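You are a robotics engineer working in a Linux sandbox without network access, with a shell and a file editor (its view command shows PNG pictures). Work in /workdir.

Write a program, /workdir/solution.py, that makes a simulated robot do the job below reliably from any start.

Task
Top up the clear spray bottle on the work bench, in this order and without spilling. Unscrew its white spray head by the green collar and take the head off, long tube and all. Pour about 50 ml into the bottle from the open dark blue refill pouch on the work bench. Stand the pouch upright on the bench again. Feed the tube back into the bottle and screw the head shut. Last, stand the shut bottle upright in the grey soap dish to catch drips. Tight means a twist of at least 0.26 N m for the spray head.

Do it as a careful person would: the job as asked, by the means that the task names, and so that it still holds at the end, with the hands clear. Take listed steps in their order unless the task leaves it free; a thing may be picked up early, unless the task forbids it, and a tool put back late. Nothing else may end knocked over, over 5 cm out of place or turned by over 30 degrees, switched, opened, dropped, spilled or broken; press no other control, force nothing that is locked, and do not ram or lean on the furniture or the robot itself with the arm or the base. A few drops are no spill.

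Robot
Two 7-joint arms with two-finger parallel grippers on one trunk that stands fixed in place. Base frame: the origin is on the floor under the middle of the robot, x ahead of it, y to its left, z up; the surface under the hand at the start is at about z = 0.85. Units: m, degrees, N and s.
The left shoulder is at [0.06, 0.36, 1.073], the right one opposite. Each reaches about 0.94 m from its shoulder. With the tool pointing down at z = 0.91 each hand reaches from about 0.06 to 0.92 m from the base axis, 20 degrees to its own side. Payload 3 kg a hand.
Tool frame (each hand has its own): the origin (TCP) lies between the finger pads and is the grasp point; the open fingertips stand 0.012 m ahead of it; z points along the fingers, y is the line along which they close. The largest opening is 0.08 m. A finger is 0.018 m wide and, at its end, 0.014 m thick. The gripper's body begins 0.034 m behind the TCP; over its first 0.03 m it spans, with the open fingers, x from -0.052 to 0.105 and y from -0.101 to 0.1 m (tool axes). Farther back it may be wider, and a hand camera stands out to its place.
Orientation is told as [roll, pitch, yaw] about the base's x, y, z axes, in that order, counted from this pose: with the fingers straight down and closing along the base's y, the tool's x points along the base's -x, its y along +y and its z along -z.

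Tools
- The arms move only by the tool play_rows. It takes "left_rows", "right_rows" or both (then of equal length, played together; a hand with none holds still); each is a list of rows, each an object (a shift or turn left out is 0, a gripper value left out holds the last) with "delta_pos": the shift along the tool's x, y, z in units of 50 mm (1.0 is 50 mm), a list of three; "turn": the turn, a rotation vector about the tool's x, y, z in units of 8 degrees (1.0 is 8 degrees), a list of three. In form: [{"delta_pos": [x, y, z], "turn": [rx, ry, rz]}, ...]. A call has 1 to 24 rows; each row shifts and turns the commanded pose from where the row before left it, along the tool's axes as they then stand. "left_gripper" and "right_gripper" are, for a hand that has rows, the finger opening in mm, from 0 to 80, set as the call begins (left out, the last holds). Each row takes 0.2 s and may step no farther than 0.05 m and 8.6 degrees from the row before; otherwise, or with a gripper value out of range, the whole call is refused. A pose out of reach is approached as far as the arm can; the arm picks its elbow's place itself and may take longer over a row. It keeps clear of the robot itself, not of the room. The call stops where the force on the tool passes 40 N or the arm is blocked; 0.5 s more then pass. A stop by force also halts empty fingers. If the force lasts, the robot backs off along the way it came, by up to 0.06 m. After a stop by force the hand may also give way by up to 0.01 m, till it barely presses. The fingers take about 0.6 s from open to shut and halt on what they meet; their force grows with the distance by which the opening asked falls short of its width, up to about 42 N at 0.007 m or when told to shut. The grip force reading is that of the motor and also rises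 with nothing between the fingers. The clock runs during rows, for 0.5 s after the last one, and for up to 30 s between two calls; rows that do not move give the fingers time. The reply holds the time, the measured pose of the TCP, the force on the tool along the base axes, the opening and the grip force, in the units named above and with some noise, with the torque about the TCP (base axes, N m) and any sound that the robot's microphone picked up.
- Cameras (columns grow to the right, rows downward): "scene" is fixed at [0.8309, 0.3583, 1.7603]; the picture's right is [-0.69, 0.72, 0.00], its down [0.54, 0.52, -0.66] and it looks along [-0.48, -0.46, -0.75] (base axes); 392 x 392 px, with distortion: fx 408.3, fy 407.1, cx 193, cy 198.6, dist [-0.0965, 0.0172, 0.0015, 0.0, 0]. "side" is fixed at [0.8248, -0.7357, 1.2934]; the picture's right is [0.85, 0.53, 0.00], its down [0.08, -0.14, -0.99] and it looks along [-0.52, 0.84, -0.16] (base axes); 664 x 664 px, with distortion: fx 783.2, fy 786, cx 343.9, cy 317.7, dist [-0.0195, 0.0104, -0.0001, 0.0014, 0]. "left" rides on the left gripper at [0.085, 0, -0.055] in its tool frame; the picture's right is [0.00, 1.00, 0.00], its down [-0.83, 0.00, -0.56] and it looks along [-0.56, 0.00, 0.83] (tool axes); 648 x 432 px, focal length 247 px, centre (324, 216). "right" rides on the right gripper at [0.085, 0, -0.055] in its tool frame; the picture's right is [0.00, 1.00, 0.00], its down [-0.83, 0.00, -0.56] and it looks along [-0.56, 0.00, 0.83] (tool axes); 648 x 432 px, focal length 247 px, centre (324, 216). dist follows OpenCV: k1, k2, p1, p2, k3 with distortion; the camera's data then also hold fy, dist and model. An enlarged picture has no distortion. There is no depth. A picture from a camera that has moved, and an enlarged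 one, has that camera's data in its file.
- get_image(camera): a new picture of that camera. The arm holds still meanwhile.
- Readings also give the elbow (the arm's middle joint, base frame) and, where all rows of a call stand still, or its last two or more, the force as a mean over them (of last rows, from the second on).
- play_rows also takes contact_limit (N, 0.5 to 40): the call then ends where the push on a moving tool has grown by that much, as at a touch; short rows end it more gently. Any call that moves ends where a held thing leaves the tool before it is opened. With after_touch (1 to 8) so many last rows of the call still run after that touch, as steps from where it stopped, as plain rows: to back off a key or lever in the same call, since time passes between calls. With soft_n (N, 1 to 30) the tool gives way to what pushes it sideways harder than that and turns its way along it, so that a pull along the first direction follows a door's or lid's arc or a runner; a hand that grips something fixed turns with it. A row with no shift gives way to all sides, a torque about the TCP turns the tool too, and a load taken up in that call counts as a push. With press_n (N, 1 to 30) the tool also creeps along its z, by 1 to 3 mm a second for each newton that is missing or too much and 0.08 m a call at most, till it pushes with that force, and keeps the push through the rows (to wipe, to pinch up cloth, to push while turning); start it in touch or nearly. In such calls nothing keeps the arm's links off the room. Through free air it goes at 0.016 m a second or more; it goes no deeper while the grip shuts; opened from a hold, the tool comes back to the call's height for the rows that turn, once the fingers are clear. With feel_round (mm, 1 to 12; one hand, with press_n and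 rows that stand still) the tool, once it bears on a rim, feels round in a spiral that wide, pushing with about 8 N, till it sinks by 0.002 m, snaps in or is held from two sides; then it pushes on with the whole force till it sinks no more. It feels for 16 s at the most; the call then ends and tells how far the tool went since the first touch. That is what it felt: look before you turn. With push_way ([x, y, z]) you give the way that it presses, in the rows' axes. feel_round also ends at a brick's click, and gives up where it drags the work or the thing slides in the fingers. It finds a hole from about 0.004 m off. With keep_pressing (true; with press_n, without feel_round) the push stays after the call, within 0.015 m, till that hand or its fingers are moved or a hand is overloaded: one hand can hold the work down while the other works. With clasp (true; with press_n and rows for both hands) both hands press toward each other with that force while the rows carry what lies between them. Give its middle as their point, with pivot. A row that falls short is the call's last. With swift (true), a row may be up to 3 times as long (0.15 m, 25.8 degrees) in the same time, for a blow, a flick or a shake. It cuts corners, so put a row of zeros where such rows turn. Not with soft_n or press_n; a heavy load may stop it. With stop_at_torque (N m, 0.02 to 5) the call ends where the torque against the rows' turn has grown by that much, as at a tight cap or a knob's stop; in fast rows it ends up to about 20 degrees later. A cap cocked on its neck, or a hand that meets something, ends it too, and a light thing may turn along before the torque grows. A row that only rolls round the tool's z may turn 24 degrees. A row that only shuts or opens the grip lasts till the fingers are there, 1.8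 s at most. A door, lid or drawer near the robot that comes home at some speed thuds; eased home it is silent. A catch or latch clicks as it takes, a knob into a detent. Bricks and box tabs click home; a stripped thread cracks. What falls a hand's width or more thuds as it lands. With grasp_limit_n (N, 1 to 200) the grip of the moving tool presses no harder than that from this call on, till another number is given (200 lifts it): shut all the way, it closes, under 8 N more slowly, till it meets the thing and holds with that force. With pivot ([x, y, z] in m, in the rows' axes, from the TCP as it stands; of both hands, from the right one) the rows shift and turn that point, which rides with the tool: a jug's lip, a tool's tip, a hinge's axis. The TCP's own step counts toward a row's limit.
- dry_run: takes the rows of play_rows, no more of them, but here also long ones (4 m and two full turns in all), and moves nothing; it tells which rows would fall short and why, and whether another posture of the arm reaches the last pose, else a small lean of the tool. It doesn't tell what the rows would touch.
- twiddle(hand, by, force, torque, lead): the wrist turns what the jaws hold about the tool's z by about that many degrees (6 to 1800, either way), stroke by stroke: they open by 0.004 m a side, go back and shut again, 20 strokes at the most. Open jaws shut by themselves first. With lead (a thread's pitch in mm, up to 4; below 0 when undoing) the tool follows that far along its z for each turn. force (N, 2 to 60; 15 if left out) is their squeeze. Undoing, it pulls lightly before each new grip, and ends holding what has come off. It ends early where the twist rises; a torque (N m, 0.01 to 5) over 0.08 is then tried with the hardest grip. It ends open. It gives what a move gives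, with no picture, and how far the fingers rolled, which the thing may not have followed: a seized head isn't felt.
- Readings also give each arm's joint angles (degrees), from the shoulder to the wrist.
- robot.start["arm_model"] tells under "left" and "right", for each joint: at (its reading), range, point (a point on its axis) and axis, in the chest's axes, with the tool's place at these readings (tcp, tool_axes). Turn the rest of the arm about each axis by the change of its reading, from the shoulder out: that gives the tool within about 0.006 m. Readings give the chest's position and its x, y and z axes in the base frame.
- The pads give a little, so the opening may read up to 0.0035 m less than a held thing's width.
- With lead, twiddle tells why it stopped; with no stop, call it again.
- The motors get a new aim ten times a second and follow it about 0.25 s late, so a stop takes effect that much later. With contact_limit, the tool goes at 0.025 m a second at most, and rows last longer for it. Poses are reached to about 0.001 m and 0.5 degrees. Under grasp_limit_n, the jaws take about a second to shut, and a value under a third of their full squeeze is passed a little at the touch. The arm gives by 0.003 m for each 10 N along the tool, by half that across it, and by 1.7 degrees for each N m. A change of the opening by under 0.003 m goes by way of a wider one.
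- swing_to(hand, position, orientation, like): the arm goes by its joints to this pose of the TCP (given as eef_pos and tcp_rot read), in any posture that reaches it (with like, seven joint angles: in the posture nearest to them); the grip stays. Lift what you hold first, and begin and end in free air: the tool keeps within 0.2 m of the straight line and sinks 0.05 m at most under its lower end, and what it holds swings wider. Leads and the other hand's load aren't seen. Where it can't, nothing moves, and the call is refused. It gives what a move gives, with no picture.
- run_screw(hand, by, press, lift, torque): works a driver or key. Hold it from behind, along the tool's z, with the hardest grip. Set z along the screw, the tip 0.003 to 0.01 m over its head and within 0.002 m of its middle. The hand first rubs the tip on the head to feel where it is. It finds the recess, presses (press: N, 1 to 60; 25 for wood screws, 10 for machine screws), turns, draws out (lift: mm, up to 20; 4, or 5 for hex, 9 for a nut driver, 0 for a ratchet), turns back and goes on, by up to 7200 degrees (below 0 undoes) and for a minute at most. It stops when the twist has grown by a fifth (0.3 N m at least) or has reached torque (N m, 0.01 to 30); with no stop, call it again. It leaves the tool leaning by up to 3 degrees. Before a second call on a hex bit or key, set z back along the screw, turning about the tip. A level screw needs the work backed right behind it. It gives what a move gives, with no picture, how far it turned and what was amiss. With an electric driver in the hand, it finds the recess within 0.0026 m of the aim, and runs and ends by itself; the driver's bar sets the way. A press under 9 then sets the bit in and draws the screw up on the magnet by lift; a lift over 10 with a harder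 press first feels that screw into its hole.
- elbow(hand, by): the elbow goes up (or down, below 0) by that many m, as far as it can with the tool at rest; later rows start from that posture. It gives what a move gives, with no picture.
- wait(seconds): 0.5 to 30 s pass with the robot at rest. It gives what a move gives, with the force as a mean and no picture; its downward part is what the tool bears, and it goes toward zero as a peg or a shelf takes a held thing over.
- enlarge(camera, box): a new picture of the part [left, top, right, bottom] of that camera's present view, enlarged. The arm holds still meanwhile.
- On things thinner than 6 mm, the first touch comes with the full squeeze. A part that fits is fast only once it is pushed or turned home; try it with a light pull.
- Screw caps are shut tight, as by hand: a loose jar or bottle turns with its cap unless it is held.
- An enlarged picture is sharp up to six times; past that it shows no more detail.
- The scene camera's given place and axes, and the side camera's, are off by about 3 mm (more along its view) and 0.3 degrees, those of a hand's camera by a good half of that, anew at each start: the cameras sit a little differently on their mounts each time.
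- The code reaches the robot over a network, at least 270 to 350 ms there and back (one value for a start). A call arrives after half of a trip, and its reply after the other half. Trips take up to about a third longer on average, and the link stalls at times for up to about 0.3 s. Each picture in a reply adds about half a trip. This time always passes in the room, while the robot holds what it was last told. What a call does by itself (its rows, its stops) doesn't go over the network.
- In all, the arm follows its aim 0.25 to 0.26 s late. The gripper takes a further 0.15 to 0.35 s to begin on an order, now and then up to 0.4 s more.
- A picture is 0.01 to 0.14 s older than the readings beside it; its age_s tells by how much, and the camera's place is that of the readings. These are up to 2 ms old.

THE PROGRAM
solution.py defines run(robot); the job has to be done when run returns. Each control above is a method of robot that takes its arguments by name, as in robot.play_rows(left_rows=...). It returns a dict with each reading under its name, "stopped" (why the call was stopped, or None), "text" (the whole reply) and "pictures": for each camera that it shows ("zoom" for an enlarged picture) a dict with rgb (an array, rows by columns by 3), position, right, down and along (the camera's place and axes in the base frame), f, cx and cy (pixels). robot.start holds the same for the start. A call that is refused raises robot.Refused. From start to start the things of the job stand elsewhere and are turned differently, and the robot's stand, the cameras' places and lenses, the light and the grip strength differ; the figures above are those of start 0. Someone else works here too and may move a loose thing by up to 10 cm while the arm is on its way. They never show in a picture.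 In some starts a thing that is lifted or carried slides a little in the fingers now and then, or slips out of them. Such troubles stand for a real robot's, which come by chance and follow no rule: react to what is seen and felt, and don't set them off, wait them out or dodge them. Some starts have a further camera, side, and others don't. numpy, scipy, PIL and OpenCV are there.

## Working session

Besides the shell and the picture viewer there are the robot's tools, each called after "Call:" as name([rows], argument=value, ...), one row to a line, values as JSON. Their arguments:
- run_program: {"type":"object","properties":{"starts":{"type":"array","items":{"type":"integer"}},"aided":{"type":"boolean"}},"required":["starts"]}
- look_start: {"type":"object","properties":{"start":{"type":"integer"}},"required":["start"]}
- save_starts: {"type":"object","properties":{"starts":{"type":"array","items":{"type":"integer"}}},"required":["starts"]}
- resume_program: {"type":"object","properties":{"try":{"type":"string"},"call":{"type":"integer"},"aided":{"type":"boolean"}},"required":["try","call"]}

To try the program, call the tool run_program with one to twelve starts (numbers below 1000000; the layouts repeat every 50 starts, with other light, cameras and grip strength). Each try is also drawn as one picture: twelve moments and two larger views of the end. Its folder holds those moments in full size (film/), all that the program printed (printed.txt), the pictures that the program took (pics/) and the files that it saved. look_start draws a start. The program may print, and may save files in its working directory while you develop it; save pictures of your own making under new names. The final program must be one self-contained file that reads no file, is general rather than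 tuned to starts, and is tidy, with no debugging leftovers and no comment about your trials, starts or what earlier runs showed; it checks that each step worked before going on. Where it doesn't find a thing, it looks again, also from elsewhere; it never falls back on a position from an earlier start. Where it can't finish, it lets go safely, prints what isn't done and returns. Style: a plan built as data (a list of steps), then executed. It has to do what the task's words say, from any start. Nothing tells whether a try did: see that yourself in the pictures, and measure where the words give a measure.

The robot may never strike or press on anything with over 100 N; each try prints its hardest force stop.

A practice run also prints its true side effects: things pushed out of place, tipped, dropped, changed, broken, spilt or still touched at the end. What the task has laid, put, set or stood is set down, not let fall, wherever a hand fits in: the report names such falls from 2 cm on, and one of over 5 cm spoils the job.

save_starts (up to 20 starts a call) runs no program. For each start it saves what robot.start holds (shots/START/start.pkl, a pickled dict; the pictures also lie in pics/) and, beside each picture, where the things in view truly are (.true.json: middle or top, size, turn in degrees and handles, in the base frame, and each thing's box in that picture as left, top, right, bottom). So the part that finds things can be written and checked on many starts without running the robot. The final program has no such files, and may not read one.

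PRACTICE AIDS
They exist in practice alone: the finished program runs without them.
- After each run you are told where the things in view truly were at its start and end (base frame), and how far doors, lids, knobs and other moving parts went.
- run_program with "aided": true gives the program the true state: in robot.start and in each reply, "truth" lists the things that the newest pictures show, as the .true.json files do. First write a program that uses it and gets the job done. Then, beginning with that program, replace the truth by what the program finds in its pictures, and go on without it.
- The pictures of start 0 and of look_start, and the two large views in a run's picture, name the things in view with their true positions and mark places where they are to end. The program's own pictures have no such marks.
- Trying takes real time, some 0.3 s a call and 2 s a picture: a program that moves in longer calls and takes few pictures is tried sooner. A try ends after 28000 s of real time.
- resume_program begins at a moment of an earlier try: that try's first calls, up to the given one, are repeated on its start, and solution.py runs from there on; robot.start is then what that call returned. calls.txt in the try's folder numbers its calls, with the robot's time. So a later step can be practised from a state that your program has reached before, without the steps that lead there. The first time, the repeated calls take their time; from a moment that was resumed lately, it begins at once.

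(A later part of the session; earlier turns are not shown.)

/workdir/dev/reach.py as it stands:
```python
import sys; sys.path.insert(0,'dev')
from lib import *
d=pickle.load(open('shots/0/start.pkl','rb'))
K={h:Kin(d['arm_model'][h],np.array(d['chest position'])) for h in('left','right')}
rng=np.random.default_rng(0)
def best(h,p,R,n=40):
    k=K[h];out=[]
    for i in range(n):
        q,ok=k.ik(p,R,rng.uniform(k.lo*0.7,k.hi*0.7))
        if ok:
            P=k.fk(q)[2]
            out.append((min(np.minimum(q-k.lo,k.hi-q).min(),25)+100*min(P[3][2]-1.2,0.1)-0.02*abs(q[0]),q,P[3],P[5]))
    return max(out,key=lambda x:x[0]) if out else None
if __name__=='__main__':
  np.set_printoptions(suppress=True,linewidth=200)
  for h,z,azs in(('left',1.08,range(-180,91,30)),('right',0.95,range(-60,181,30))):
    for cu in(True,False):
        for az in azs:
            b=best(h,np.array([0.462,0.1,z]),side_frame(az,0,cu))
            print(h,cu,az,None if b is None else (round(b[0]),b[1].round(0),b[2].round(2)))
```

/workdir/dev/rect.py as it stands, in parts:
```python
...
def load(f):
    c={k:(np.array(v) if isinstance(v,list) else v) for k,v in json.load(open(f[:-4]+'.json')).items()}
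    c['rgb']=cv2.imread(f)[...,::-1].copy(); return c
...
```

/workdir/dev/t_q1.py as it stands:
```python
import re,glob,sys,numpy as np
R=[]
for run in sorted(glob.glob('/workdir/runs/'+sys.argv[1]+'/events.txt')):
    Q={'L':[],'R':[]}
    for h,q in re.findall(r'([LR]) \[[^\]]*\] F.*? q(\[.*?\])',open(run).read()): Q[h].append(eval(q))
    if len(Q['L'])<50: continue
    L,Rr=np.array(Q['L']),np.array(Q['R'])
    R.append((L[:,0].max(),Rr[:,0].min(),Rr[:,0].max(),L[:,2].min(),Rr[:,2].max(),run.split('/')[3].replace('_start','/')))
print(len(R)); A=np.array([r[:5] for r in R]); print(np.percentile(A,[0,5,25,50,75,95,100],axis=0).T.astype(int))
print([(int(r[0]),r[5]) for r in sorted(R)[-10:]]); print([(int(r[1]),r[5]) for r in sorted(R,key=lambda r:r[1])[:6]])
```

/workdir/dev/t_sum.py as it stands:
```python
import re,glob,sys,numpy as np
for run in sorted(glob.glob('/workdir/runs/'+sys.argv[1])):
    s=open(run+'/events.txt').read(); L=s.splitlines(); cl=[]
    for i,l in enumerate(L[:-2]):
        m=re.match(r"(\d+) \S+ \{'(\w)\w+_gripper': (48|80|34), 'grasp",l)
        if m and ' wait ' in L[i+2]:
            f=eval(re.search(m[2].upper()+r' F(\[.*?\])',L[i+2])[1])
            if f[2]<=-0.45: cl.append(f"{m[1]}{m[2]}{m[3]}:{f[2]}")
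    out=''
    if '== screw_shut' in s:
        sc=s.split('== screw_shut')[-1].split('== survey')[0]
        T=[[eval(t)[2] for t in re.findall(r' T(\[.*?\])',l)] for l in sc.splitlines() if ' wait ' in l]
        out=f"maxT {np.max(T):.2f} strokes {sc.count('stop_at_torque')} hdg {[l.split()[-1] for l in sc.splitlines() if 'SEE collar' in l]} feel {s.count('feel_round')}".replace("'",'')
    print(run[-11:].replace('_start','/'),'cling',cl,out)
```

Call:
run_program(starts=[1709,1759,1712,1737,1736,1740,1742,1746,1713,1705,1706,1748], aided=true)

```text
start 1709: the program ran to its end; ended at 749 s after 377 calls; force stops 0; side effects: none; picture: runs/040_start1709/film.png
truly, at the start (base frame, m): spray bottle middle [0.409, 0.15, 0.969], turned -90.0 degrees; open refill pouch middle [0.345, -0.146, 0.975], turned 81.0 degrees; bench top top [0.635, 0.03, 0.85], turned -90.0 degrees; soap dish middle [0.51, 0.009, 0.862], turned 86.0 degrees; spray head middle [0.409, 0.149, 0.999], turned -90.0 degrees; spray nozzle middle [0.409, 0.102, 1.12], turned to 90.0 degrees (shut 0.0, open 90.0); trigger middle [0.409, 0.116, 1.088], turned to -0.0 degrees (shut 0.0, open 19.0)
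truly, at the end (base frame, m): spray bottle middle [0.511, 0.008, 0.978], turned -80.0 degrees; open refill pouch middle [0.412, -0.323, 0.975], turned 81.0 degrees; bench top top [0.635, 0.03, 0.85], turned -90.0 degrees; soap dish middle [0.51, 0.009, 0.862], turned 86.0 degrees
truly, parts that move: spray nozzle turns from 0 (shut) to 90 (open) degrees: 90 at the start, 90 to 90 on the way, 90 at the end; trigger turns from 0 (shut) to 19 (open) degrees: -0 at the start, -0 to -0 on the way, -0 at the end; middle bench drawer slides from 0 (shut) to 340 (open) mm: 0 at the start, 0 to 0 on the way, 0 at the end; right bench drawer slides from 0 (shut) to 340 (open) mm: 0 at the start, 0 to 0 on the way, 0 at the end
377 Done: poured about 56 ml.

start 1759: the program ran to its end; ended at 796 s after 415 calls; force stops 0; side effects: none; picture: runs/040_start1759/film.png
truly, at the start (base frame, m): spray bottle middle [0.409, 0.15, 0.969], turned -90.0 degrees; open refill pouch middle [0.345, -0.146, 0.975], turned 81.0 degrees; bench top top [0.635, 0.03, 0.85], turned -90.0 degrees; soap dish middle [0.51, 0.009, 0.862], turned 86.0 degrees; spray head middle [0.409, 0.149, 0.999], turned -90.0 degrees; spray nozzle middle [0.409, 0.102, 1.12], turned to 90.0 degrees (shut 0.0, open 90.0); trigger middle [0.409, 0.116, 1.088], turned to -0.0 degrees (shut 0.0, open 19.0); measuring jug middle [0.62, -0.22, 0.922], turned -120.0 degrees
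truly, at the end (base frame, m): spray bottle middle [0.512, 0.01, 0.978], turned -81.0 degrees; open refill pouch middle [0.41, -0.319, 0.975], turned 80.0 degrees; bench top top [0.635, 0.03, 0.85], turned -90.0 degrees; soap dish middle [0.51, 0.009, 0.862], turned 86.0 degrees
truly, parts that move: spray nozzle turns from 0 (shut) to 90 (open) degrees: 90 at the start, 90 to 90 on the way, 90 at the end; trigger turns from 0 (shut) to 19 (open) degrees: -0 at the start, -0 to -0 on the way, -0 at the end; middle bench drawer slides from 0 (shut) to 340 (open) mm: 0 at the start, 0 to 0 on the way, 0 at the end; right bench drawer slides from 0 (shut) to 340 (open) mm: 0 at the start, 0 to 0 on the way, 0 at the end; left bench drawer slides from 0 (shut) to 340 (open) mm: 0 at the start, 0 to 0 on the way, 0 at the end
179 Setback: the right hand cannot reach its goal.
415 Done: poured about 57 ml.

start 1712: the program ran to its end; ended at 795 s after 384 calls; force stops 0; side effects: none; picture: runs/040_start1712/film.png
truly, at the start (base frame, m): spray bottle middle [0.368, 0.1, 0.969], turned -90.0 degrees; open refill pouch middle [0.41, -0.22, 0.975], turned -94.0 degrees; bench top top [0.585, -0.02, 0.85], turned -90.0 degrees; soap dish middle [0.437, -0.025, 0.862], turned -8.0 degrees; spray head middle [0.368, 0.1, 0.999], turned -90.0 degrees; spray nozzle middle [0.368, 0.052, 1.12], turned to 90.0 degrees (shut 0.0, open 90.0); trigger middle [0.368, 0.067, 1.088], turned to -0.0 degrees (shut 0.0, open 19.0); junior shampoo bottle middle [0.87, 0.17, 1.439], turned -80.0 degrees; shower gel bottle middle [0.87, 0.06, 1.43], turned -98.0 degrees; measuring jug middle [0.579, -0.27, 0.922], turned -120.0 degrees; soda crystals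 tub middle [0.87, 0.33, 1.405], turned -89.0 degrees
truly, at the end (base frame, m): spray bottle middle [0.437, -0.025, 0.978], turned -15.0 degrees; open refill pouch middle [0.359, -0.382, 0.975], turned 83.0 degrees; bench top top [0.585, -0.02, 0.85], turned -90.0 degrees; soap dish middle [0.437, -0.025, 0.862], turned -8.0 degrees; spray nozzle middle [0.482, -0.041, 1.129], turned to 90.0 degrees (shut 0.0, open 90.0)
truly, parts that move: spray nozzle turns from 0 (shut) to 90 (open) degrees: 90 at the start, 90 to 90 on the way, 90 at the end; trigger turns from 0 (shut) to 19 (open) degrees: -0 at the start, -0 to -0 on the way, -0 at the end; middle bench drawer slides from 0 (shut) to 340 (open) mm: 0 at the start, 0 to 0 on the way, 0 at the end; right bench drawer slides from 0 (shut) to 340 (open) mm: 0 at the start, 0 to 0 on the way, 0 at the end; left bench drawer slides from 0 (shut) to 340 (open) mm: 0 at the start, 0 to 0 on the way, 0 at the end; shower gel bottle flip lid turns from 0 (shut) to 150 (open) degrees: -0 at the start, -0 to -0 on the way, -0 at the end
136 Setback: the right hand has lost its hold.
384 Done: poured about 47 ml.

start 1737: the program ran to its end; ended at 748 s after 383 calls; force stops 0; side effects: none; picture: runs/040_start1737/film.png
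truly, at the start (base frame, m): spray bottle middle [0.36, 0.1, 0.969], turned -90.0 degrees; open refill pouch middle [0.531, 0.011, 0.975], turned 41.0 degrees; bench top top [0.585, -0.02, 0.85], turned -90.0 degrees; soap dish middle [0.437, 0.359, 0.862], turned -36.0 degrees; spray nozzle middle [0.36, 0.052, 1.12], turned to 90.0 degrees (shut 0.0, open 90.0); trigger middle [0.36, 0.067, 1.088], turned to -0.0 degrees (shut 0.0, open 19.0); spray head middle [0.36, 0.1, 0.999], turned -90.0 degrees
truly, at the end (base frame, m): spray bottle middle [0.437, 0.36, 0.978], turned -27.0 degrees; open refill pouch middle [0.341, -0.394, 0.975], turned 80.0 degrees; bench top top [0.585, -0.02, 0.85], turned -90.0 degrees; soap dish middle [0.437, 0.359, 0.862], turned -36.0 degrees; spray head middle [0.438, 0.36, 1.009], turned -30.0 degrees; spray nozzle middle [0.479, 0.337, 1.129], turned to 90.0 degrees (shut 0.0, open 90.0); trigger middle [0.467, 0.344, 1.098], turned to -0.0 degrees (shut 0.0, open 19.0)
truly, parts that move: spray nozzle turns from 0 (shut) to 90 (open) degrees: 90 at the start, 90 to 90 on the way, 90 at the end; trigger turns from 0 (shut) to 19 (open) degrees: -0 at the start, -0 to -0 on the way, -0 at the end; middle bench drawer slides from 0 (shut) to 340 (open) mm: 0 at the start, 0 to 0 on the way, 0 at the end; right bench drawer slides from 0 (shut) to 340 (open) mm: 0 at the start, 0 to 0 on the way, 0 at the end; left bench drawer slides from 0 (shut) to 340 (open) mm: 0 at the start, 0 to 0 on the way, 0 at the end
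383 Done: poured about 51 ml.

start 1736: the program ran to its end; ended at 796 s after 422 calls; force stops 0; side effects: none; picture: runs/040_start1736/film.png
truly, at the start (base frame, m): spray bottle middle [0.43, 0.094, 0.969], turned -90.0 degrees; open refill pouch middle [0.294, -0.131, 0.975], turned 37.0 degrees; bench top top [0.585, -0.07, 0.85], turned -90.0 degrees; soap dish middle [0.536, 0.039, 0.862], turned 89.0 degrees; spray head middle [0.43, 0.094, 0.999], turned -90.0 degrees; spray nozzle middle [0.43, 0.046, 1.12], turned to 90.0 degrees (shut 0.0, open 90.0); trigger middle [0.43, 0.061, 1.088], turned to -0.0 degrees (shut 0.0, open 19.0); mouthwash bottle middle [0.87, -0.11, 1.448], turned -89.0 degrees; lid middle [0.87, -0.24, 1.39], turned -80.0 degrees; clay mask jar middle [0.87, -0.24, 1.367], turned -80.0 degrees; junior shampoo bottle middle [0.87, 0.12, 1.439], turned -80.0 degrees; soda crystals tub middle [0.87, 0.28, 1.405], turned -89.0 degrees; lid middle [0.87, -0.11, 1.543], turned -89.0 degrees; shower gel bottle middle [0.87, 0.01, 1.43], turned -98.0 degrees
truly, at the end (base frame, m): spray bottle middle [0.536, 0.037, 0.978], turned -76.0 degrees; open refill pouch middle [0.371, -0.449, 0.975], turned 81.0 degrees; bench top top [0.585, -0.07, 0.85], turned -90.0 degrees; soap dish middle [0.536, 0.039, 0.862], turned 89.0 degrees
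truly, parts that move: spray nozzle turns from 0 (shut) to 90 (open) degrees: 90 at the start, 90 to 90 on the way, 90 at the end; trigger turns from 0 (shut) to 19 (open) degrees: -0 at the start, -0 to -0 on the way, -0 at the end; middle bench drawer slides from 0 (shut) to 340 (open) mm: 0 at the start, 0 to 0 on the way, 0 at the end; right bench drawer slides from 0 (shut) to 340 (open) mm: 0 at the start, 0 to 0 on the way, 0 at the end; left bench drawer slides from 0 (shut) to 340 (open) mm: 0 at the start, 0 to 0 on the way, 0 at the end
346 Setback: the bottle has slid in the fingers.
422 Done: poured about 50 ml.

start 1740: the program ran to its end; ended at 807 s after 388 calls; force stops 0; side effects: none; picture: runs/040_start1740/film.png
truly, at the start (base frame, m): spray bottle middle [0.384, 0.1, 0.969], turned -90.0 degrees; open refill pouch middle [0.542, -0.075, 0.975], turned 88.0 degrees; bench top top [0.585, -0.02, 0.85], turned -90.0 degrees; soap dish middle [0.511, 0.107, 0.862], turned -98.0 degrees; soda crystals tub middle [0.87, 0.33, 1.405], turned -89.0 degrees; spray nozzle middle [0.384, 0.052, 1.12], turned to 90.0 degrees (shut 0.0, open 90.0); junior shampoo bottle middle [0.87, 0.17, 1.439], turned -80.0 degrees; trigger middle [0.384, 0.066, 1.088], turned to -0.0 degrees (shut 0.0, open 19.0); spray head middle [0.384, 0.099, 0.999], turned -90.0 degrees; fabric softener middle [0.87, 0.5, 1.473], turned -98.0 degrees; shower gel bottle middle [0.87, 0.06, 1.43], turned -98.0 degrees
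truly, at the end (base frame, m): spray bottle middle [0.512, 0.106, 0.978], turned -87.0 degrees; open refill pouch middle [0.369, -0.484, 0.975], turned 79.0 degrees; bench top top [0.585, -0.02, 0.85], turned -90.0 degrees; soap dish middle [0.511, 0.107, 0.862], turned -98.0 degrees; spray head middle [0.512, 0.105, 1.009], turned -89.0 degrees
truly, parts that move: spray nozzle turns from 0 (shut) to 90 (open) degrees: 90 at the start, 90 to 90 on the way, 90 at the end; trigger turns from 0 (shut) to 19 (open) degrees: -0 at the start, -0 to -0 on the way, -0 at the end; middle bench drawer slides from 0 (shut) to 340 (open) mm: 0 at the start, 0 to 0 on the way, 0 at the end; right bench drawer slides from 0 (shut) to 340 (open) mm: 0 at the start, 0 to 0 on the way, 0 at the end
16 Setback: a move of the right hand was stopped: stopped in row 10 (right hand): the held thing left the tool; the commanded pose is now the measured one.
388 Done: poured about 50 ml.

start 1742: the program ran to its end; ended at 769 s after 386 calls; force stops 0; side effects: none; picture: runs/040_start1742/film.png
truly, at the start (base frame, m): spray bottle middle [0.403, 0.15, 0.969], turned -90.0 degrees; open refill pouch middle [0.416, -0.197, 0.975], turned -79.0 degrees; bench top top [0.585, 0.03, 0.85], turned -90.0 degrees; soap dish middle [0.524, 0.163, 0.862], turned -38.0 degrees; spray nozzle middle [0.403, 0.102, 1.12], turned to 90.0 degrees (shut 0.0, open 90.0); spray head middle [0.403, 0.149, 0.999], turned -90.0 degrees; soda crystals tub middle [0.87, 0.38, 1.405], turned -89.0 degrees; lid middle [0.87, 0.38, 1.466], turned -89.0 degrees; junior shampoo bottle middle [0.87, 0.22, 1.439], turned -80.0 degrees; trigger middle [0.403, 0.116, 1.088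], turned to -0.0 degrees (shut 0.0, open 19.0); junior shampoo bottle flip lid middle [0.87, 0.22, 1.542], turned to -0.0 degrees (shut 0.0, open 150.0); shower gel bottle middle [0.87, 0.11, 1.43], turned -98.0 degrees; shower gel bottle flip lid middle [0.87, 0.11, 1.522], turned to -0.0 degrees (shut 0.0, open 150.0); fabric softener middle [0.87, 0.55, 1.473], turned -98.0 degrees
truly, at the end (base frame, m): spray bottle middle [0.524, 0.162, 0.978], turned -34.0 degrees; open refill pouch middle [0.379, -0.425, 0.975], turned 81.0 degrees; bench top top [0.585, 0.03, 0.85], turned -90.0 degrees; soap dish middle [0.524, 0.163, 0.862], turned -38.0 degrees; spray head middle [0.524, 0.162, 1.009], turned -37.0 degrees; spray nozzle middle [0.562, 0.133, 1.129], turned to 90.0 degrees (shut 0.0, open 90.0); trigger middle [0.55, 0.142, 1.098], turned to -0.0 degrees (shut 0.0, open 19.0)
truly, parts that move: spray nozzle turns from 0 (shut) to 90 (open) degrees: 90 at the start, 90 to 90 on the way, 90 at the end; trigger turns from 0 (shut) to 19 (open) degrees: -0 at the start, -0 to -0 on the way, -0 at the end; junior shampoo bottle flip lid turns from 0 (shut) to 150 (open) degrees: -0 at the start, -0 to -0 on the way, -0 at the end; shower gel bottle flip lid turns from 0 (shut) to 150 (open) degrees: -0 at the start, -0 to -0 on the way, -0 at the end; middle bench drawer slides from 0 (shut) to 340 (open) mm: 0 at the start, 0 to 0 on the way, 0 at the end; right bench drawer slides from 0 (shut) to 340 (open) mm: 0 at the start, 0 to 0 on the way, 0 at the end
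386 Done: poured about 51 ml.

start 1746: the program ran to its end; ended at 742 s after 361 calls; force stops 0; side effects: none; picture: runs/040_start1746/film.png
truly, at the start (base frame, m): spray bottle middle [0.43, 0.152, 0.969], turned -90.0 degrees; open refill pouch middle [0.32, -0.141, 0.975], turned 167.0 degrees; bench top top [0.585, -0.02, 0.85], turned -90.0 degrees; soap dish middle [0.535, 0.019, 0.862], turned -107.0 degrees; spray head middle [0.43, 0.151, 0.999], turned -90.0 degrees; spray nozzle middle [0.43, 0.104, 1.12], turned to 90.0 degrees (shut 0.0, open 90.0); trigger middle [0.43, 0.118, 1.088], turned to -0.0 degrees (shut 0.0, open 19.0)
truly, at the end (base frame, m): spray bottle middle [0.529, 0.019, 0.978], turned -80.0 degrees; open refill pouch middle [0.371, -0.439, 0.975], turned 80.0 degrees; bench top top [0.585, -0.02, 0.85], turned -90.0 degrees; soap dish middle [0.535, 0.019, 0.862], turned -107.0 degrees
truly, parts that move: spray nozzle turns from 0 (shut) to 90 (open) degrees: 90 at the start, 90 to 90 on the way, 90 at the end; trigger turns from 0 (shut) to 19 (open) degrees: -0 at the start, -0 to -0 on the way, -0 at the end; middle bench drawer slides from 0 (shut) to 340 (open) mm: 0 at the start, 0 to 0 on the way, 0 at the end; right bench drawer slides from 0 (shut) to 340 (open) mm: 0 at the start, 0 to 0 on the way, 0 at the end
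361 Done: poured about 51 ml.

start 1713: the program ran to its end; ended at 780 s after 396 calls; force stops 0; side effects: none; picture: runs/040_start1713/film.png
truly, at the start (base frame, m): spray bottle middle [0.43, 0.086, 0.969], turned -90.0 degrees; open refill pouch middle [0.358, -0.127, 0.975], turned -78.0 degrees; bench top top [0.585, 0.03, 0.85], turned -90.0 degrees; soap dish middle [0.597, 0.266, 0.862], turned -109.0 degrees; spray nozzle middle [0.43, 0.038, 1.12], turned to 90.0 degrees (shut 0.0, open 90.0); spray head middle [0.43, 0.085, 0.999], turned -90.0 degrees; trigger middle [0.43, 0.052, 1.088], turned to -0.0 degrees (shut 0.0, open 19.0); lid middle [0.87, -0.14, 1.39], turned -80.0 degrees; clay mask jar middle [0.87, -0.14, 1.367], turned -80.0 degrees; mouthwash bottle middle [0.87, -0.01, 1.448], turned -89.0 degrees
truly, at the end (base frame, m): spray bottle middle [0.593, 0.262, 0.978], turned -92.0 degrees; open refill pouch middle [0.389, -0.416, 0.975], turned 83.0 degrees; bench top top [0.585, 0.03, 0.85], turned -90.0 degrees; soap dish middle [0.597, 0.266, 0.862], turned -109.0 degrees; spray head middle [0.593, 0.262, 1.009], turned -101.0 degrees; spray nozzle middle [0.584, 0.215, 1.129], turned to 90.0 degrees (shut 0.0, open 90.0); trigger middle [0.587, 0.23, 1.098], turned to -0.0 degrees (shut 0.0, open 19.0)
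truly, parts that move: spray nozzle turns from 0 (shut) to 90 (open) degrees: 90 at the start, 90 to 90 on the way, 90 at the end; trigger turns from 0 (shut) to 19 (open) degrees: -0 at the start, -0 to -0 on the way, -0 at the end; middle bench drawer slides from 0 (shut) to 340 (open) mm: 0 at the start, 0 to 0 on the way, 0 at the end; right bench drawer slides from 0 (shut) to 340 (open) mm: 0 at the start, 0 to 0 on the way, 0 at the end; shower gel bottle flip lid turns from 0 (shut) to 150 (open) degrees: -0 at the start, -0 to -0 on the way, -0 at the end; soap dispenser pump slides from 0 (shut) to 13 (open) mm: -0 at the start, -0 to -0 on the way, -0 at the end
136 Setback: the pouch has slid in the fingers.
396 Done: poured about 51 ml.

start 1705: the program ran to its end; ended at 914 s after 448 calls; force stops 0; side effects: none; picture: runs/040_start1705/film.png
truly, at the start (base frame, m): spray bottle middle [0.366, 0.15, 0.969], turned -90.0 degrees; open refill pouch middle [0.493, 0.053, 0.975], turned 178.0 degrees; bench top top [0.585, 0.03, 0.85], turned -90.0 degrees; soap dish middle [0.564, 0.212, 0.862], turned -82.0 degrees; spray nozzle middle [0.366, 0.102, 1.12], turned to 90.0 degrees (shut 0.0, open 90.0); trigger middle [0.366, 0.117, 1.088], turned to -0.0 degrees (shut 0.0, open 19.0); spray head middle [0.366, 0.15, 0.999], turned -90.0 degrees; soda crystals tub middle [0.87, 0.38, 1.405], turned -89.0 degrees; lid middle [0.87, 0.38, 1.466], turned -89.0 degrees; junior shampoo bottle middle [0.87, 0.22, 1.439], turned -80.0 degrees; fabric softener middle [0.87, 0.55, 1.473], turned -98.0 degrees
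truly, at the end (base frame, m): spray bottle middle [0.563, 0.213, 0.978], turned -81.0 degrees; open refill pouch middle [0.348, -0.457, 0.975], turned 83.0 degrees; bench top top [0.585, 0.03, 0.85], turned -90.0 degrees; soap dish middle [0.564, 0.212, 0.862], turned -82.0 degrees; spray head middle [0.563, 0.213, 1.009], turned -83.0 degrees; spray nozzle middle [0.569, 0.166, 1.129], turned to 90.0 degrees (shut 0.0, open 90.0); trigger middle [0.568, 0.18, 1.098], turned to -0.0 degrees (shut 0.0, open 19.0)
truly, parts that move: spray nozzle turns from 0 (shut) to 90 (open) degrees: 90 at the start, 90 to 90 on the way, 90 at the end; trigger turns from 0 (shut) to 19 (open) degrees: -0 at the start, -0 to -0 on the way, -0 at the end; middle bench drawer slides from 0 (shut) to 340 (open) mm: 0 at the start, 0 to 0 on the way, 0 at the end; shower gel bottle flip lid turns from 0 (shut) to 150 (open) degrees: -0 at the start, -0 to -0 on the way, -0 at the end
151 Setback: the right hand has lost its hold.
448 Done: poured about 52 ml.

start 1706: the program ran to its end; ended at 752 s after 365 calls; force stops 0; side effects: none; picture: runs/040_start1706/film.png
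truly, at the start (base frame, m): spray bottle middle [0.43, 0.11, 0.969], turned -90.0 degrees; open refill pouch middle [0.349, -0.292, 0.975], turned 41.0 degrees; bench top top [0.585, -0.07, 0.85], turned -90.0 degrees; soap dish middle [0.518, -0.037, 0.862], turned 1.0 degrees; spray head middle [0.43, 0.109, 0.999], turned -90.0 degrees; spray nozzle middle [0.43, 0.062, 1.12], turned to 90.0 degrees (shut 0.0, open 90.0); trigger middle [0.43, 0.076, 1.088], turned to -0.0 degrees (shut 0.0, open 19.0); lid middle [0.87, -0.24, 1.39], turned -80.0 degrees; clay mask jar middle [0.87, -0.24, 1.367], turned -80.0 degrees
truly, at the end (base frame, m): spray bottle middle [0.516, -0.037, 0.978], turned -14.0 degrees; open refill pouch middle [0.388, -0.399, 0.975], turned 82.0 degrees; bench top top [0.585, -0.07, 0.85], turned -90.0 degrees; soap dish middle [0.518, -0.037, 0.862], turned 1.0 degrees
truly, parts that move: spray nozzle turns from 0 (shut) to 90 (open) degrees: 90 at the start, 90 to 90 on the way, 90 at the end; trigger turns from 0 (shut) to 19 (open) degrees: -0 at the start, -0 to -0 on the way, -0 at the end; middle bench drawer slides from 0 (shut) to 340 (open) mm: 0 at the start, 0 to 0 on the way, 0 at the end; right bench drawer slides from 0 (shut) to 340 (open) mm: 0 at the start, 0 to 0 on the way, 0 at the end
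365 Done: poured about 52 ml.

start 1748: the program ran to its end; ended at 734 s after 361 calls; force stops 0; side effects: none; picture: runs/040_start1748/film.png
truly, at the start (base frame, m): spray bottle middle [0.43, 0.039, 0.969], turned -90.0 degrees; open refill pouch middle [0.485, -0.363, 0.975], turned -99.0 degrees; bench top top [0.585, -0.02, 0.85], turned -90.0 degrees; soap dish middle [0.572, 0.114, 0.862], turned -153.0 degrees; spray nozzle middle [0.43, -0.009, 1.12], turned to 90.0 degrees (shut 0.0, open 90.0); spray head middle [0.43, 0.039, 0.999], turned -90.0 degrees; trigger middle [0.43, 0.006, 1.088], turned to -0.0 degrees (shut 0.0, open 19.0); clay mask jar middle [0.87, -0.19, 1.367], turned -80.0 degrees; lid middle [0.87, -0.19, 1.39], turned -80.0 degrees; mouthwash bottle middle [0.87, -0.06, 1.448], turned -89.0 degrees
truly, at the end (base frame, m): spray bottle middle [0.573, 0.114, 0.978], turned -135.0 degrees; open refill pouch middle [0.401, -0.426, 0.975], turned 80.0 degrees; bench top top [0.585, -0.02, 0.85], turned -90.0 degrees; soap dish middle [0.572, 0.114, 0.862], turned -153.0 degrees
truly, parts that move: spray nozzle turns from 0 (shut) to 90 (open) degrees: 90 at the start, 90 to 90 on the way, 90 at the end; trigger turns from 0 (shut) to 19 (open) degrees: -0 at the start, -0 to -0 on the way, -0 at the end; right bench drawer slides from 0 (shut) to 340 (open) mm: 0 at the start, 0 to 0 on the way, 0 at the end; middle bench drawer slides from 0 (shut) to 340 (open) mm: 0 at the start, 0 to 0 on the way, 0 at the end
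361 Done: poured about 51 ml.
```

```bash
cd /workdir; cat dev/ev.py; for s in 1709 1759; do grep -n '^== ' runs/040_start$s/events.txt | tr '\n' ' '; echo; done; python3 dev/ev.py 040/1759 140 200 q | cut -c1-220
```

```text
import sys,re,glob
# ev.py run from to [fields]  : compact events. fields: F force, T torque, q joints, b,h,p,d truths
run=glob.glob('/workdir/runs/'+sys.argv[1].replace('/','_start'))[0]; a,b=int(sys.argv[2]),int(sys.argv[3]); fl=sys.argv[4] if len(sys.argv)>4 else 'F'
n=0
for l in open(run+'/events.txt'):
    w=l.split()
    if w and w[0].isdigit(): n=int(w[0])
    if not a<=n<=b: continue
    for k,p in dict(F=r' F\[.*?\]',T=r' T\[.*?\]',q=r' q\[.*?\]',b=r' ottle\[.*?\] y\S+ t\S+',h=r'  head\[.*?\] y\S+ t\S+',p=r' pouch\[.*?\] y\S+ t\S+',d=r'  dish\[.*?\] y\S+ t\S+',g=r' g-?\d+\.\d+').items():
        if k not in fl: l=re.sub(p,'',l)
    l=re.sub(r'; the commanded pose is now the measured one|\{\} |_gripper|stopped in |\'','',l).replace(', ',','); l=re.sub(r'(?<![0-9])0\.','.',l)
    print(re.sub(' +',' ',l.strip())[:260])
1:== survey 0 10:== make_room 8 12:== park_pouch 9 28:== centre_bottle 24 48:== unscrew 43 128:== take_head_off 122 137:== hold_head_aside 130 138:== park_pouch 130 139:== sight_neck 130 143:== take_pouch 134 153:== pour 142 190:== stand_pouch 178 201:== park_pouch 188 202:== regain_head 188 203:== feed_tube 188 212:== seat_collar 196 225:== screw_shut 208 329:== survey 311 339:== into_dish 320 394:== clear_hands 374 
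1:== survey 0 10:== make_room 8 12:== park_pouch 9 28:== centre_bottle 24 48:== unscrew 43 126:== take_head_off 120 135:== hold_head_aside 128 136:== park_pouch 128 137:== sight_neck 128 141:== take_pouch 132 151:== pour 140 188:== stand_pouch 176 208:== stand_pouch 194 209:== park_pouch 194 210:== regain_head 194 211:== feed_tube 194 220:== seat_collar 202 232:== screw_shut 213 369:== survey 349 379:== into_dish 358 434:== clear_hands 412 
142 306.8 R [.4534,-.1642,1.1369] w.0018 q[35,-28,-29,154,87,64,51] |
143 311.8 R [.4907,-.0098,1.1684] w.0018 q[44,-16,-12,135,84,41,71] |
144 318.9 R [.5082,.0885,1.2079] w.0018 q[-63,-48,75,103,75,83,106] |
SEE seat 23 [-.6,-.7,-1.2] 1.21
SEE neck [24] [.5199,.1491,709.9779,.0] .29 err [.9,-1.9] 80
147 323.0 R [.512,.1183,1.1974] w.0018 q[-72,-51,81,90,68,90,113] |
SEE seat 25 [-.3,-.4,-1.6] 1.04
SEE neck [26] [.5198,.149,709.9779,.0] .26 err [.8,-2.0] 80
150 328.5 R [.5137,.1278,1.199] w.0018 q[-85,-76,61,82,94,115,113] |
151 wait L R
152 wait L R
SEE level 27 74.6
SEE seat 28 [.5,-.3,-3.1] .87
SEE neck [29] [.5199,.1493,709.9779,.0] .27 err [.9,-1.7] 80
156 335.2 R [.5161,.1442,1.1999] w.0018 q[-92,-74,62,65,89,120,119] |
157 wait L R
158 wait L R
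SEE level 30 88.3
SEE seat 31 [1.0,-.4,-4.0] 1.28
SEE neck [32] [.5199,.1493,709.9779,.0] .27 err [.9,-1.7] 80
162 341.0 R [.5139,.1465,1.1971] w.0019 q[-94,-77,58,64,93,123,119] |
163 wait L R
164 wait L R
SEE level 33 108.8
SEE seat 34 [.8,-.8,-3.6] 1.3
SEE neck [35] [.5199,.1495,709.9779,.0] .28 err [.9,-1.5] 80
168 346.7 R [.5138,.1468,1.1978] w.0019 q[-94,-77,58,64,93,123,118] |
169 wait L R
170 wait L R
SEE level 36 126.4
172 352.4 R [.5104,.1231,1.1938] w.0018 q[-84,-80,59,86,97,117,111] |
173 wait L R
174 wait L R
175 wait L R
176 wait L R
== stand_pouch 176
177 363.0 R [.4939,.0152,1.1812] w.0018 q[-68,-79,62,131,120,110,92] |
178 368.4 R [.4592,-.1435,1.1471] w.0018 q[-73,-69,62,156,127,128,71] |
179 373.8 R [.4042,-.3621,1.1353] w.0018 q[-118,-57,66,148,87,158,33] |
>> Setback: the right hand cannot reach its goal.
180 375.4 R [.4018,-.363,1.1226] w.0018 q[-119,-55,68,149,86,158,30] |
181 379.4 {contact_limit: 2.5} R [.4011,-.3634,1.0953] w.0018 q[-121,-56,73,149,85,156,25] |
182 382.0 {contact_limit: 2.5} R [.4015,-.3635,1.0828] w.0018 q[-122,-55,75,149,84,155,23] STOP row 9 (right hand): the force on the tool changed by as much as was asked; the commanded pose now lies on the rows line,as f
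183 383.6 {right: 34,grasp_limit_n: 200} R [.402,-.3635,1.0829] w.0337 q[-122,-55,75,149,85,155,24] |
184 385.0 R [.4024,-.3634,1.0858] w.0337 q[-121,-55,74,149,85,155,24] |
185 wait L R
186 388.3 R [.3876,-.4424,1.0836] w.0337 q[-139,-49,82,139,70,154,14] |
SEE pouch [37] [.4095,-.3179,80.2812,.0] .41 err [-.5,1.1] 0
188 395.0 {right: 80} R [.3606,-.3595,1.4207] w.0801 q[-74,-39,36,86,20,132,-34] |
190 397.6 {right: 80} R [.3589,-.1396,1.4217] w.0801 q[-74,-46,45,73,43,143,-7] |
192 400.1 {right: 80} R [.4994,-.2012,1.4185] w.0801 q[-110,-34,77,49,44,140,-4] |
194 402.6 {right: 80} R [.3598,-.1401,1.42] w.0801 q[-73,-46,45,74,42,142,-6] |
SEE bottle [38,39,40] [.526,.155,85.8091,.0] .27 err [7.0,4.0] 176
SEE pouch [38,39,40] [.4114,-.3191,80.3998,.0] .52 err [1.4,-.1] 0
SEE dish [38,39,40] [.5125,.0084,266.1792,.0] .72 err [2.5,-.6] -180
== stand_pouch 194
== park_pouch 194
== regain_head 194
== feed_tube 194
195 413.1 L [.4916,.3429,1.3445] w.0325 q[7,2,-32,102,76,138,69] |
196 417.5 L [.5195,.1572,1.3446] w.0325 q[13,-34,2,137,106,42,71] |
197 421.7 R [.5652,.0847,1.1117] w.0801 q[-107,-50,109,95,115,122,62] |
199 425.0 R [.4853,.0858,1.1095] w.0801 q[-44,-49,82,136,149,54,68] |
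SEE neck [41,42] [.5185,.1512,709.9779,.0] .24 err [-.5,.2] 80
SEE tip [41,42] [.5223,.1573,709.9779,.278] .46 err [3.3,6.3] 80
```

```bash
cd /workdir; for d in runs/040_*; do [ -f $d/events.txt ] && echo -n "$d: " && grep 'SEE level' $d/events.txt | awk '{if(NR==1){b=$4; printf "(%s) ", b}; printf "%.0f ", $4-b}' && echo; done; python3 dev/t_q1.py '040*'; python3 dev/t_sum.py '040*'
```

```text
runs/040_start1705: (71.4) 0 8 27 46 52 
runs/040_start1706: (64.6) 0 7 26 46 52 
runs/040_start1709: (73.6) 0 5 14 32 56 
runs/040_start1712: (64.3) 0 9 26 47 
runs/040_start1713: (64.0) 0 7 25 45 51 
runs/040_start1736: (53.8) 0 5 20 39 50 
runs/040_start1737: (57.6) 0 7 24 43 51 
runs/040_start1740: (64.0) 0 5 28 50 
runs/040_start1742: (65.9) 0 7 26 45 51 
runs/040_start1746: (64.3) 0 7 25 44 51 
runs/040_start1748: (67.5) 0 6 22 42 51 
runs/040_start1759: (69.1) 0 6 19 40 57 
12
[[  15   15   42   46   82   87   90]
 [-144 -141  -59  -55  -54  -49  -49]
 [  26   28   38   44   50   77   93]
 [ -94  -91  -87  -64  -60  -33  -32]
 [  62   62   65   70   74  156  162]]
[(41, '040/1742'), (43, '040/1737'), (44, '040/1712'), (46, '040/1713'), (47, '040/1706'), (50, '040/1740'), (82, '040/1746'), (84, '040/1736'), (86, '040/1705'), (90, '040/1748')]
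[(-144, '040/1759'), (-139, '040/1709'), (-62, '040/1712'), (-58, '040/1706'), (-57, '040/1737'), (-56, '040/1742')]
0/1705 cling [] maxT 0.44 strokes 5 hdg [-2, -3, -3, -3, 1, 1] feel 1
0/1706 cling [] maxT 0.49 strokes 5 hdg [2, 2, 1, 1, 0, 0] feel 1
0/1709 cling ['55l48:-0.63'] maxT 0.46 strokes 5 hdg [-3, -3, -2, -1, -2, -2] feel 1
0/1712 cling [] maxT 0.45 strokes 5 hdg [-1, -4, -5, -5, -5, -6] feel 0
0/1713 cling [] maxT 0.52 strokes 5 hdg [1, 1, 0, 0, 0, -1] feel 1
0/1736 cling ['38l48:-1.02'] maxT 0.46 strokes 5 hdg [3, 4, 4, 4, 4, 4] feel 1
0/1737 cling [] maxT 0.47 strokes 5 hdg [-2, -9, -9, -10, -10, -10] feel 1
0/1740 cling ['103r48:-4.81'] maxT 0.47 strokes 5 hdg [-1, -6, -6, -7, -7, -7] feel 0
0/1742 cling [] maxT 0.48 strokes 5 hdg [-4, -5, -5, -5, -6, -6] feel 1
0/1746 cling [] maxT 0.48 strokes 5 hdg [2, 2, 2, 2, 2, 2] feel 1
0/1748 cling [] maxT 0.49 strokes 5 hdg [1, 1, 1, 1, 1, 1] feel 0
0/1759 cling ['86r48:-4.61'] maxT 0.47 strokes 5 hdg [5, 4, 3, 3, 3, 3] feel 1
```

```bash
cd /workdir; for s in 1709 1712 1737 1742 1748; do echo "-- $s"; awk '/^== sight_neck/{p=1} /^== feed_tube/{p=0} p' runs/040_start$s/events.txt | grep -E '^[0-9]+ [0-9]' | sed -E 's/ F\[[^]]*\]//; s/ T\[[^]]*\]//; s/ \|.*//; s/\{[^}]*\}//; s/ w[0-9.]+ g[-0-9.]+//' | tail -19; done
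```

```text
-- 1709
140 309.2  R [0.4035, -0.3619, 1.0816] q[23, -22, -59, 154, 60, 91, 42]  
141 311.3  R [0.4038, -0.3625, 1.1215] q[20, -30, -54, 153, 59, 89, 50]  
144 317.6  R [0.4612, -0.1669, 1.1358] q[35, -27, -30, 153, 86, 64, 51]  
145 322.6  R [0.5019, -0.0134, 1.1693] q[44, -14, -13, 134, 82, 42, 72]  
146 329.7  R [0.5195, 0.0843, 1.2089] q[-65, -45, 77, 101, 73, 82, 106]  
149 333.9  R [0.5246, 0.1135, 1.1981] q[-74, -49, 84, 88, 65, 89, 114]  
152 339.6  R [0.5241, 0.1216, 1.1999] q[-86, -76, 62, 81, 93, 115, 112]  
158 348.3  R [0.5237, 0.1241, 1.1975] q[-87, -76, 62, 79, 93, 116, 113]  
164 355.2  R [0.527, 0.1401, 1.1998] q[-95, -73, 63, 62, 89, 120, 118]  
170 361.4  R [0.5252, 0.1418, 1.1982] q[-96, -75, 60, 61, 92, 122, 119]  
174 367.4  R [0.5221, 0.1168, 1.1928] q[-85, -78, 60, 86, 96, 115, 111]  
179 378.2  R [0.5046, 0.0096, 1.1813] q[-69, -75, 63, 129, 118, 108, 90]  
180 383.7  R [0.4679, -0.1453, 1.1443] q[-73, -65, 63, 154, 124, 126, 68]  
181 389.3  R [0.4053, -0.3623, 1.1326] q[-117, -55, 66, 148, 86, 157, 32]  
182 393.5  R [0.4052, -0.3623, 1.1044] q[-119, -54, 71, 148, 85, 155, 27]  
183 397.2  R [0.4052, -0.3629, 1.0816] q[-121, -54, 75, 148, 84, 154, 23] STOP stopped in row 14 (right hand): the force on the tool changed by as much as was asked; the commanded pose now lies on the row's line, as far along as the tool got 
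184 399.0  R [0.4052, -0.3629, 1.0816] q[-121, -54, 75, 148, 84, 154, 23]  
185 400.5  R [0.4051, -0.3629, 1.0848] q[-121, -54, 75, 148, 84, 154, 24]  
187 403.8  R [0.3922, -0.4429, 1.0821] q[-139, -48, 82, 138, 70, 152, 14]  
-- 1712
156 362.0  R [0.3553, -0.4258, 1.0821] q[19, -22, -68, 150, 47, 102, 42]  
157 363.6  R [0.355, -0.4257, 1.0811] q[19, -22, -68, 150, 47, 102, 42]  
158 365.7  R [0.3543, -0.4257, 1.1208] q[14, -29, -61, 150, 47, 101, 50]  
161 372.1  R [0.4037, -0.2276, 1.1351] q[21, -38, -29, 162, 74, 71, 55]  
162 377.4  R [0.4396, -0.0733, 1.1686] q[30, -29, -4, 148, 79, 46, 74]  
163 382.4  R [0.4572, 0.0248, 1.2082] q[-1, -18, 36, 121, 38, 57, 119]  
166 386.5  R [0.4618, 0.054, 1.1961] q[-41, -27, 71, 110, 43, 71, 119]  
169 392.5  R [0.4641, 0.0639, 1.1992] q[-56, -43, 74, 102, 53, 86, 114]  
175 401.5  R [0.4651, 0.0677, 1.1999] q[-60, -46, 75, 98, 53, 91, 115]  
181 410.1  R [0.4653, 0.0698, 1.1994] q[-62, -48, 76, 96, 53, 93, 115]  
185 415.9  R [0.4609, 0.0514, 1.1935] q[-53, -47, 69, 109, 61, 85, 109]  
190 426.8  R [0.444, -0.0521, 1.1771] q[-33, -45, 47, 142, 92, 78, 80]  
191 432.2  R [0.4085, -0.2075, 1.138] q[-38, -38, 26, 160, 92, 101, 54]  
192 437.7  R [0.3543, -0.4247, 1.1215] q[-54, -13, 3, 147, 56, 120, 36]  
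193 441.7  R [0.3538, -0.4253, 1.0938] q[-53, -10, 3, 148, 55, 118, 33]  
194 444.4  R [0.354, -0.4256, 1.0811] q[-53, -8, 3, 148, 54, 116, 31] STOP stopped in row 9 (right hand): the force on the tool changed by as much as was asked; the commanded pose now lies on the row's line, as far along as the tool got 
195 446.2  R [0.3537, -0.4254, 1.0811] q[-53, -8, 3, 148, 54, 116, 31]  
196 447.7  R [0.3548, -0.4255, 1.0846] q[-53, -9, 3, 148, 55, 116, 32]  
198 451.1  R [0.3451, -0.5051, 1.0798] q[-56, 2, -2, 136, 47, 121, 29]  
-- 1737
133 303.4  R [0.3359, -0.4405, 1.0827] q[15, -29, -68, 152, 43, 98, 46]  
134 305.4  R [0.3362, -0.4418, 1.1227] q[11, -35, -63, 151, 44, 99, 53]  
137 311.5  R [0.3869, -0.2444, 1.1354] q[18, -43, -30, 165, 70, 71, 57]  
138 316.5  R [0.424, -0.0889, 1.1674] q[30, -34, -5, 151, 78, 47, 74]  
139 321.6  R [0.4416, 0.0084, 1.2068] q[7, -21, 28, 125, 37, 56, 119]  
142 325.6  R [0.4445, 0.037, 1.1967] q[-32, -28, 62, 115, 41, 70, 119]  
145 331.5  R [0.4473, 0.0452, 1.1982] q[-51, -45, 69, 107, 54, 87, 112]  
151 340.1  R [0.4472, 0.051, 1.1979] q[-55, -48, 71, 103, 53, 92, 113]  
157 348.5  R [0.4485, 0.0534, 1.1996] q[-56, -48, 72, 101, 52, 93, 114]  
163 355.5  R [0.4479, 0.0565, 1.199] q[-57, -47, 73, 100, 50, 93, 115]  
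167 361.3  R [0.4442, 0.0349, 1.1932] q[-48, -48, 65, 113, 60, 85, 108]  
172 372.1  R [0.4253, -0.0705, 1.1789] q[-30, -48, 43, 146, 90, 80, 80]  
173 377.5  R [0.3908, -0.2248, 1.1379] q[-36, -41, 20, 163, 88, 101, 54]  
174 382.9  R [0.3352, -0.4422, 1.1213] q[-52, -15, -4, 148, 54, 120, 37]  
175 387.0  R [0.3342, -0.4418, 1.0943] q[-51, -11, -4, 149, 53, 118, 33]  
176 389.5  R [0.3334, -0.441, 1.0829] q[-51, -10, -4, 150, 52, 117, 31] STOP stopped in row 9 (right hand): the force on the tool changed by as much as was asked; the commanded pose now lies on the row's line, as far along as the tool got 
177 391.2  R [0.3334, -0.441, 1.0829] q[-51, -10, -4, 150, 52, 117, 31]  
178 392.6  R [0.3348, -0.4408, 1.0857] q[-51, -10, -4, 150, 53, 117, 32]  
180 395.9  R [0.3196, -0.5207, 1.0813] q[-54, 0, -9, 138, 46, 122, 28]  
-- 1742
134 311.2  R [0.373, -0.4674, 1.0821] q[33, -26, -83, 144, 44, 99, 46]  
135 313.3  R [0.3732, -0.4675, 1.1218] q[25, -29, -74, 143, 45, 100, 51]  
138 319.6  R [0.4029, -0.2644, 1.1356] q[23, -41, -38, 161, 66, 71, 57]  
139 324.7  R [0.4276, -0.1081, 1.1682] q[33, -35, -11, 152, 74, 47, 75]  
140 329.9  R [0.4439, -0.0115, 1.2067] q[15, -21, 19, 127, 34, 56, 118]  
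143 334.0  R [0.4498, 0.0178, 1.1963] q[-27, -25, 58, 116, 38, 69, 119]  
146 339.8  R [0.4516, 0.0273, 1.1982] q[-51, -45, 68, 108, 52, 87, 110]  
152 348.5  R [0.4515, 0.0313, 1.1977] q[-54, -48, 69, 105, 52, 91, 111]  
158 357.1  R [0.4521, 0.0349, 1.1983] q[-55, -47, 70, 104, 51, 92, 112]  
164 364.3  R [0.4525, 0.037, 1.1974] q[-56, -47, 71, 102, 50, 93, 112]  
168 370.2  R [0.4489, 0.0156, 1.1919] q[-48, -47, 64, 115, 59, 85, 106]  
173 381.0  R [0.4303, -0.0893, 1.1773] q[-31, -47, 41, 146, 88, 81, 78]  
174 386.5  R [0.4064, -0.245, 1.1361] q[-38, -35, 19, 160, 85, 101, 52]  
175 391.9  R [0.3734, -0.4675, 1.1219] q[-52, -7, -1, 140, 56, 120, 37]  
176 396.0  R [0.3728, -0.4674, 1.0948] q[-51, -4, -1, 141, 55, 118, 34]  
177 398.6  R [0.3731, -0.4675, 1.0824] q[-51, -2, -1, 141, 54, 117, 32] STOP stopped in row 9 (right hand): the force on the tool changed by as much as was asked; the commanded pose now lies on the row's line, as far along as the tool got 
178 400.2  R [0.373, -0.4675, 1.0823] q[-51, -2, -2, 141, 54, 117, 32]  
179 401.7  R [0.3727, -0.4678, 1.0854] q[-51, -2, -2, 141, 54, 117, 32]  
181 405.1  R [0.3609, -0.5469, 1.0824] q[-54, 7, -6, 129, 48, 123, 30]  
-- 1748
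134 308.0  R [0.3937, -0.4699, 1.0816] q[26, -3, -76, 140, 56, 114, 35]  
135 310.0  R [0.3933, -0.4705, 1.1216] q[20, -15, -69, 140, 53, 108, 45]  
138 316.4  R [0.4063, -0.2707, 1.1359] q[16, -37, -33, 160, 69, 76, 55]  
139 321.6  R [0.4215, -0.1195, 1.1694] q[25, -36, -5, 153, 74, 52, 76]  
140 326.7  R [0.4388, -0.0241, 1.2082] q[16, -23, 17, 128, 35, 57, 118]  
143 330.6  R [0.4435, 0.0057, 1.1978] q[-21, -26, 52, 119, 37, 69, 118]  
146 336.5  R [0.4449, 0.015, 1.1993] q[-47, -44, 65, 111, 51, 86, 110]  
152 345.2  R [0.4456, 0.0197, 1.2001] q[-51, -47, 67, 108, 51, 90, 111]  
158 354.0  R [0.4461, 0.023, 1.1998] q[-52, -46, 68, 106, 49, 91, 112]  
164 361.5  R [0.4474, 0.0243, 1.2004] q[-55, -50, 68, 104, 51, 94, 110]  
168 367.4  R [0.4439, 0.0024, 1.1944] q[-47, -49, 61, 117, 60, 87, 104]  
173 378.3  R [0.4252, -0.1011, 1.1801] q[-32, -49, 40, 147, 87, 84, 78]  
174 383.7  R [0.4074, -0.252, 1.1374] q[-40, -35, 20, 159, 84, 103, 51]  
175 389.2  R [0.3935, -0.471, 1.1233] q[-52, -5, 0, 138, 59, 119, 39]  
176 393.3  R [0.3934, -0.4714, 1.0956] q[-51, -2, 0, 139, 57, 117, 35]  
177 396.1  R [0.3931, -0.4709, 1.082] q[-51, 0, 0, 139, 57, 116, 34] STOP stopped in row 10 (right hand): the force on the tool changed by as much as was asked; the commanded pose now lies on the row's line, as far along as the tool got 
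178 397.7  R [0.3932, -0.4709, 1.082] q[-51, 0, 0, 139, 57, 116, 34]  
179 399.1  R [0.3932, -0.4705, 1.0852] q[-51, -1, 0, 139, 57, 116, 34]  
181 402.6  R [0.3795, -0.5497, 1.0813] q[-54, 8, -4, 128, 51, 122, 32]  
```

```bash
cd /workdir; python3 - <<'P'
import pickle,glob
s=pickle.load(open(sorted(glob.glob('shots/*/start.pkl'))[0],'rb'))
import pprint; m=s['arm_model']['right']; pprint.pprint(m,width=160)
P
cat dev/reach2.py | head -60; cat tmp/t8.py
```

```text
{'at': [11.21, -17.49, 8.71, 90.07, 2.73, 107.21, 20.33],
 'axis': [[0.0, 0.0, 1.0],
          [-0.1944, 0.9809, 0.0],
          [-0.2948, -0.0584, 0.9538],
          [-0.3338, 0.9416, -0.0455],
          [0.8957, 0.3318, 0.296],
          [-0.3474, 0.9377, 0.0],
          [0.0, 0.0, -1.0]],
 'point': [[0.06, -0.36, 0.0],
           [0.06, -0.36, 0.0],
           [-0.0332, -0.3785, 0.3014],
           [0.0407, -0.3511, 0.3259],
           [0.3604, -0.2284, 0.5183],
           [0.3604, -0.2284, 0.5183],
           [0.4429, -0.1979, 0.4113]],
 'range': [[-164.0, 164.0], [-99.0, 99.0], [-164.0, 164.0], [6.0, 174.0], [-164.0, 164.0], [-33.0, 179.0], [-209.0, 119.0]],
 'slides': [False, False, False, False, False, False, False],
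 'tcp': [0.4429, -0.1979, 0.3113],
 'tool_axes': [[-1.0, -0.0001, 0.0], [-0.0001, 1.0, 0.0], [0.0, 0.0, -1.0]]}
import sys; sys.path.insert(0,'dev')
from reach import *
np.set_printoptions(suppress=True,linewidth=200)
def rng_(h,W,z,back):
    s=-1 if h=='left' else 1; k=K[h]; out=[]
    q0,ok=k.ik(np.r_[W,z]-back*hd(s*100),side_frame(s*100),[5,5,0,140,85,92,36],m=8)
    for d in(-5,5):
        q=q0;a=100
        while 0<a<180:
            q1,ok=k.ik(np.r_[W,z]-back*hd(s*(a+d)),side_frame(s*(a+d)),q,m=8)
            if not ok or np.abs(q1-q).max()>15: break
            q=q1;a+=d
        out.append(a)
    return out
for W in [(0.42,0),(0.46,0),(0.5,0),(0.55,0),(0.63,0),(0.46,0.1),(0.5,0.1),(0.55,0.1),(0.63,.1),(0.36,0.15),(0.38,0.21),(0.44,0.36),(0.72,0.0),(0.84,0.1)]:
    print(W,[(h,rng_(h,W,1.08,0),rng_(h,W,1.08,0.08),rng_(h,W,0.96,0.02),rng_(h,W,0.96,0.08)) for h in K])
import sys; sys.path.insert(0,'/workdir/dev')
from data import *
seen={}
for run in sorted(glob.glob('/workdir/runs/03[1-8]*')):
    f=run+'/job_8.pkl'
    if not os.path.exists(f): continue
    S=pickle.load(open(f,'rb')); r=Room.__new__(Room); r.__dict__.update(S['room']); dish=S['dish']
    spots = grid((0.42, 0.66), (-0.04, 0.18)).reshape(-1, 2)
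    crowding = (lack(r.clearance(spots, [dish]), 0.075) + lack(spots[:, 0] - r.front, 0.09)+ lack(r.clearance(spots - (0, 0.25)), 0.08) + lack(r.wall - spots[:, 1], 0.57))
    old=spots[(abs(spots - (0.45, 0.05)) @ (1, 0.5) + 10 * crowding).argmin()]; new=r.work_spot(dish)
    if norm(old-new)>0.005: print(int(run.split('start')[1])%50,np.round(old,2).tolist(),np.round(new,2).tolist(),'crowd',round(crowding[norm(spots-new,axis=1).argmin()],3),end='; ')
```

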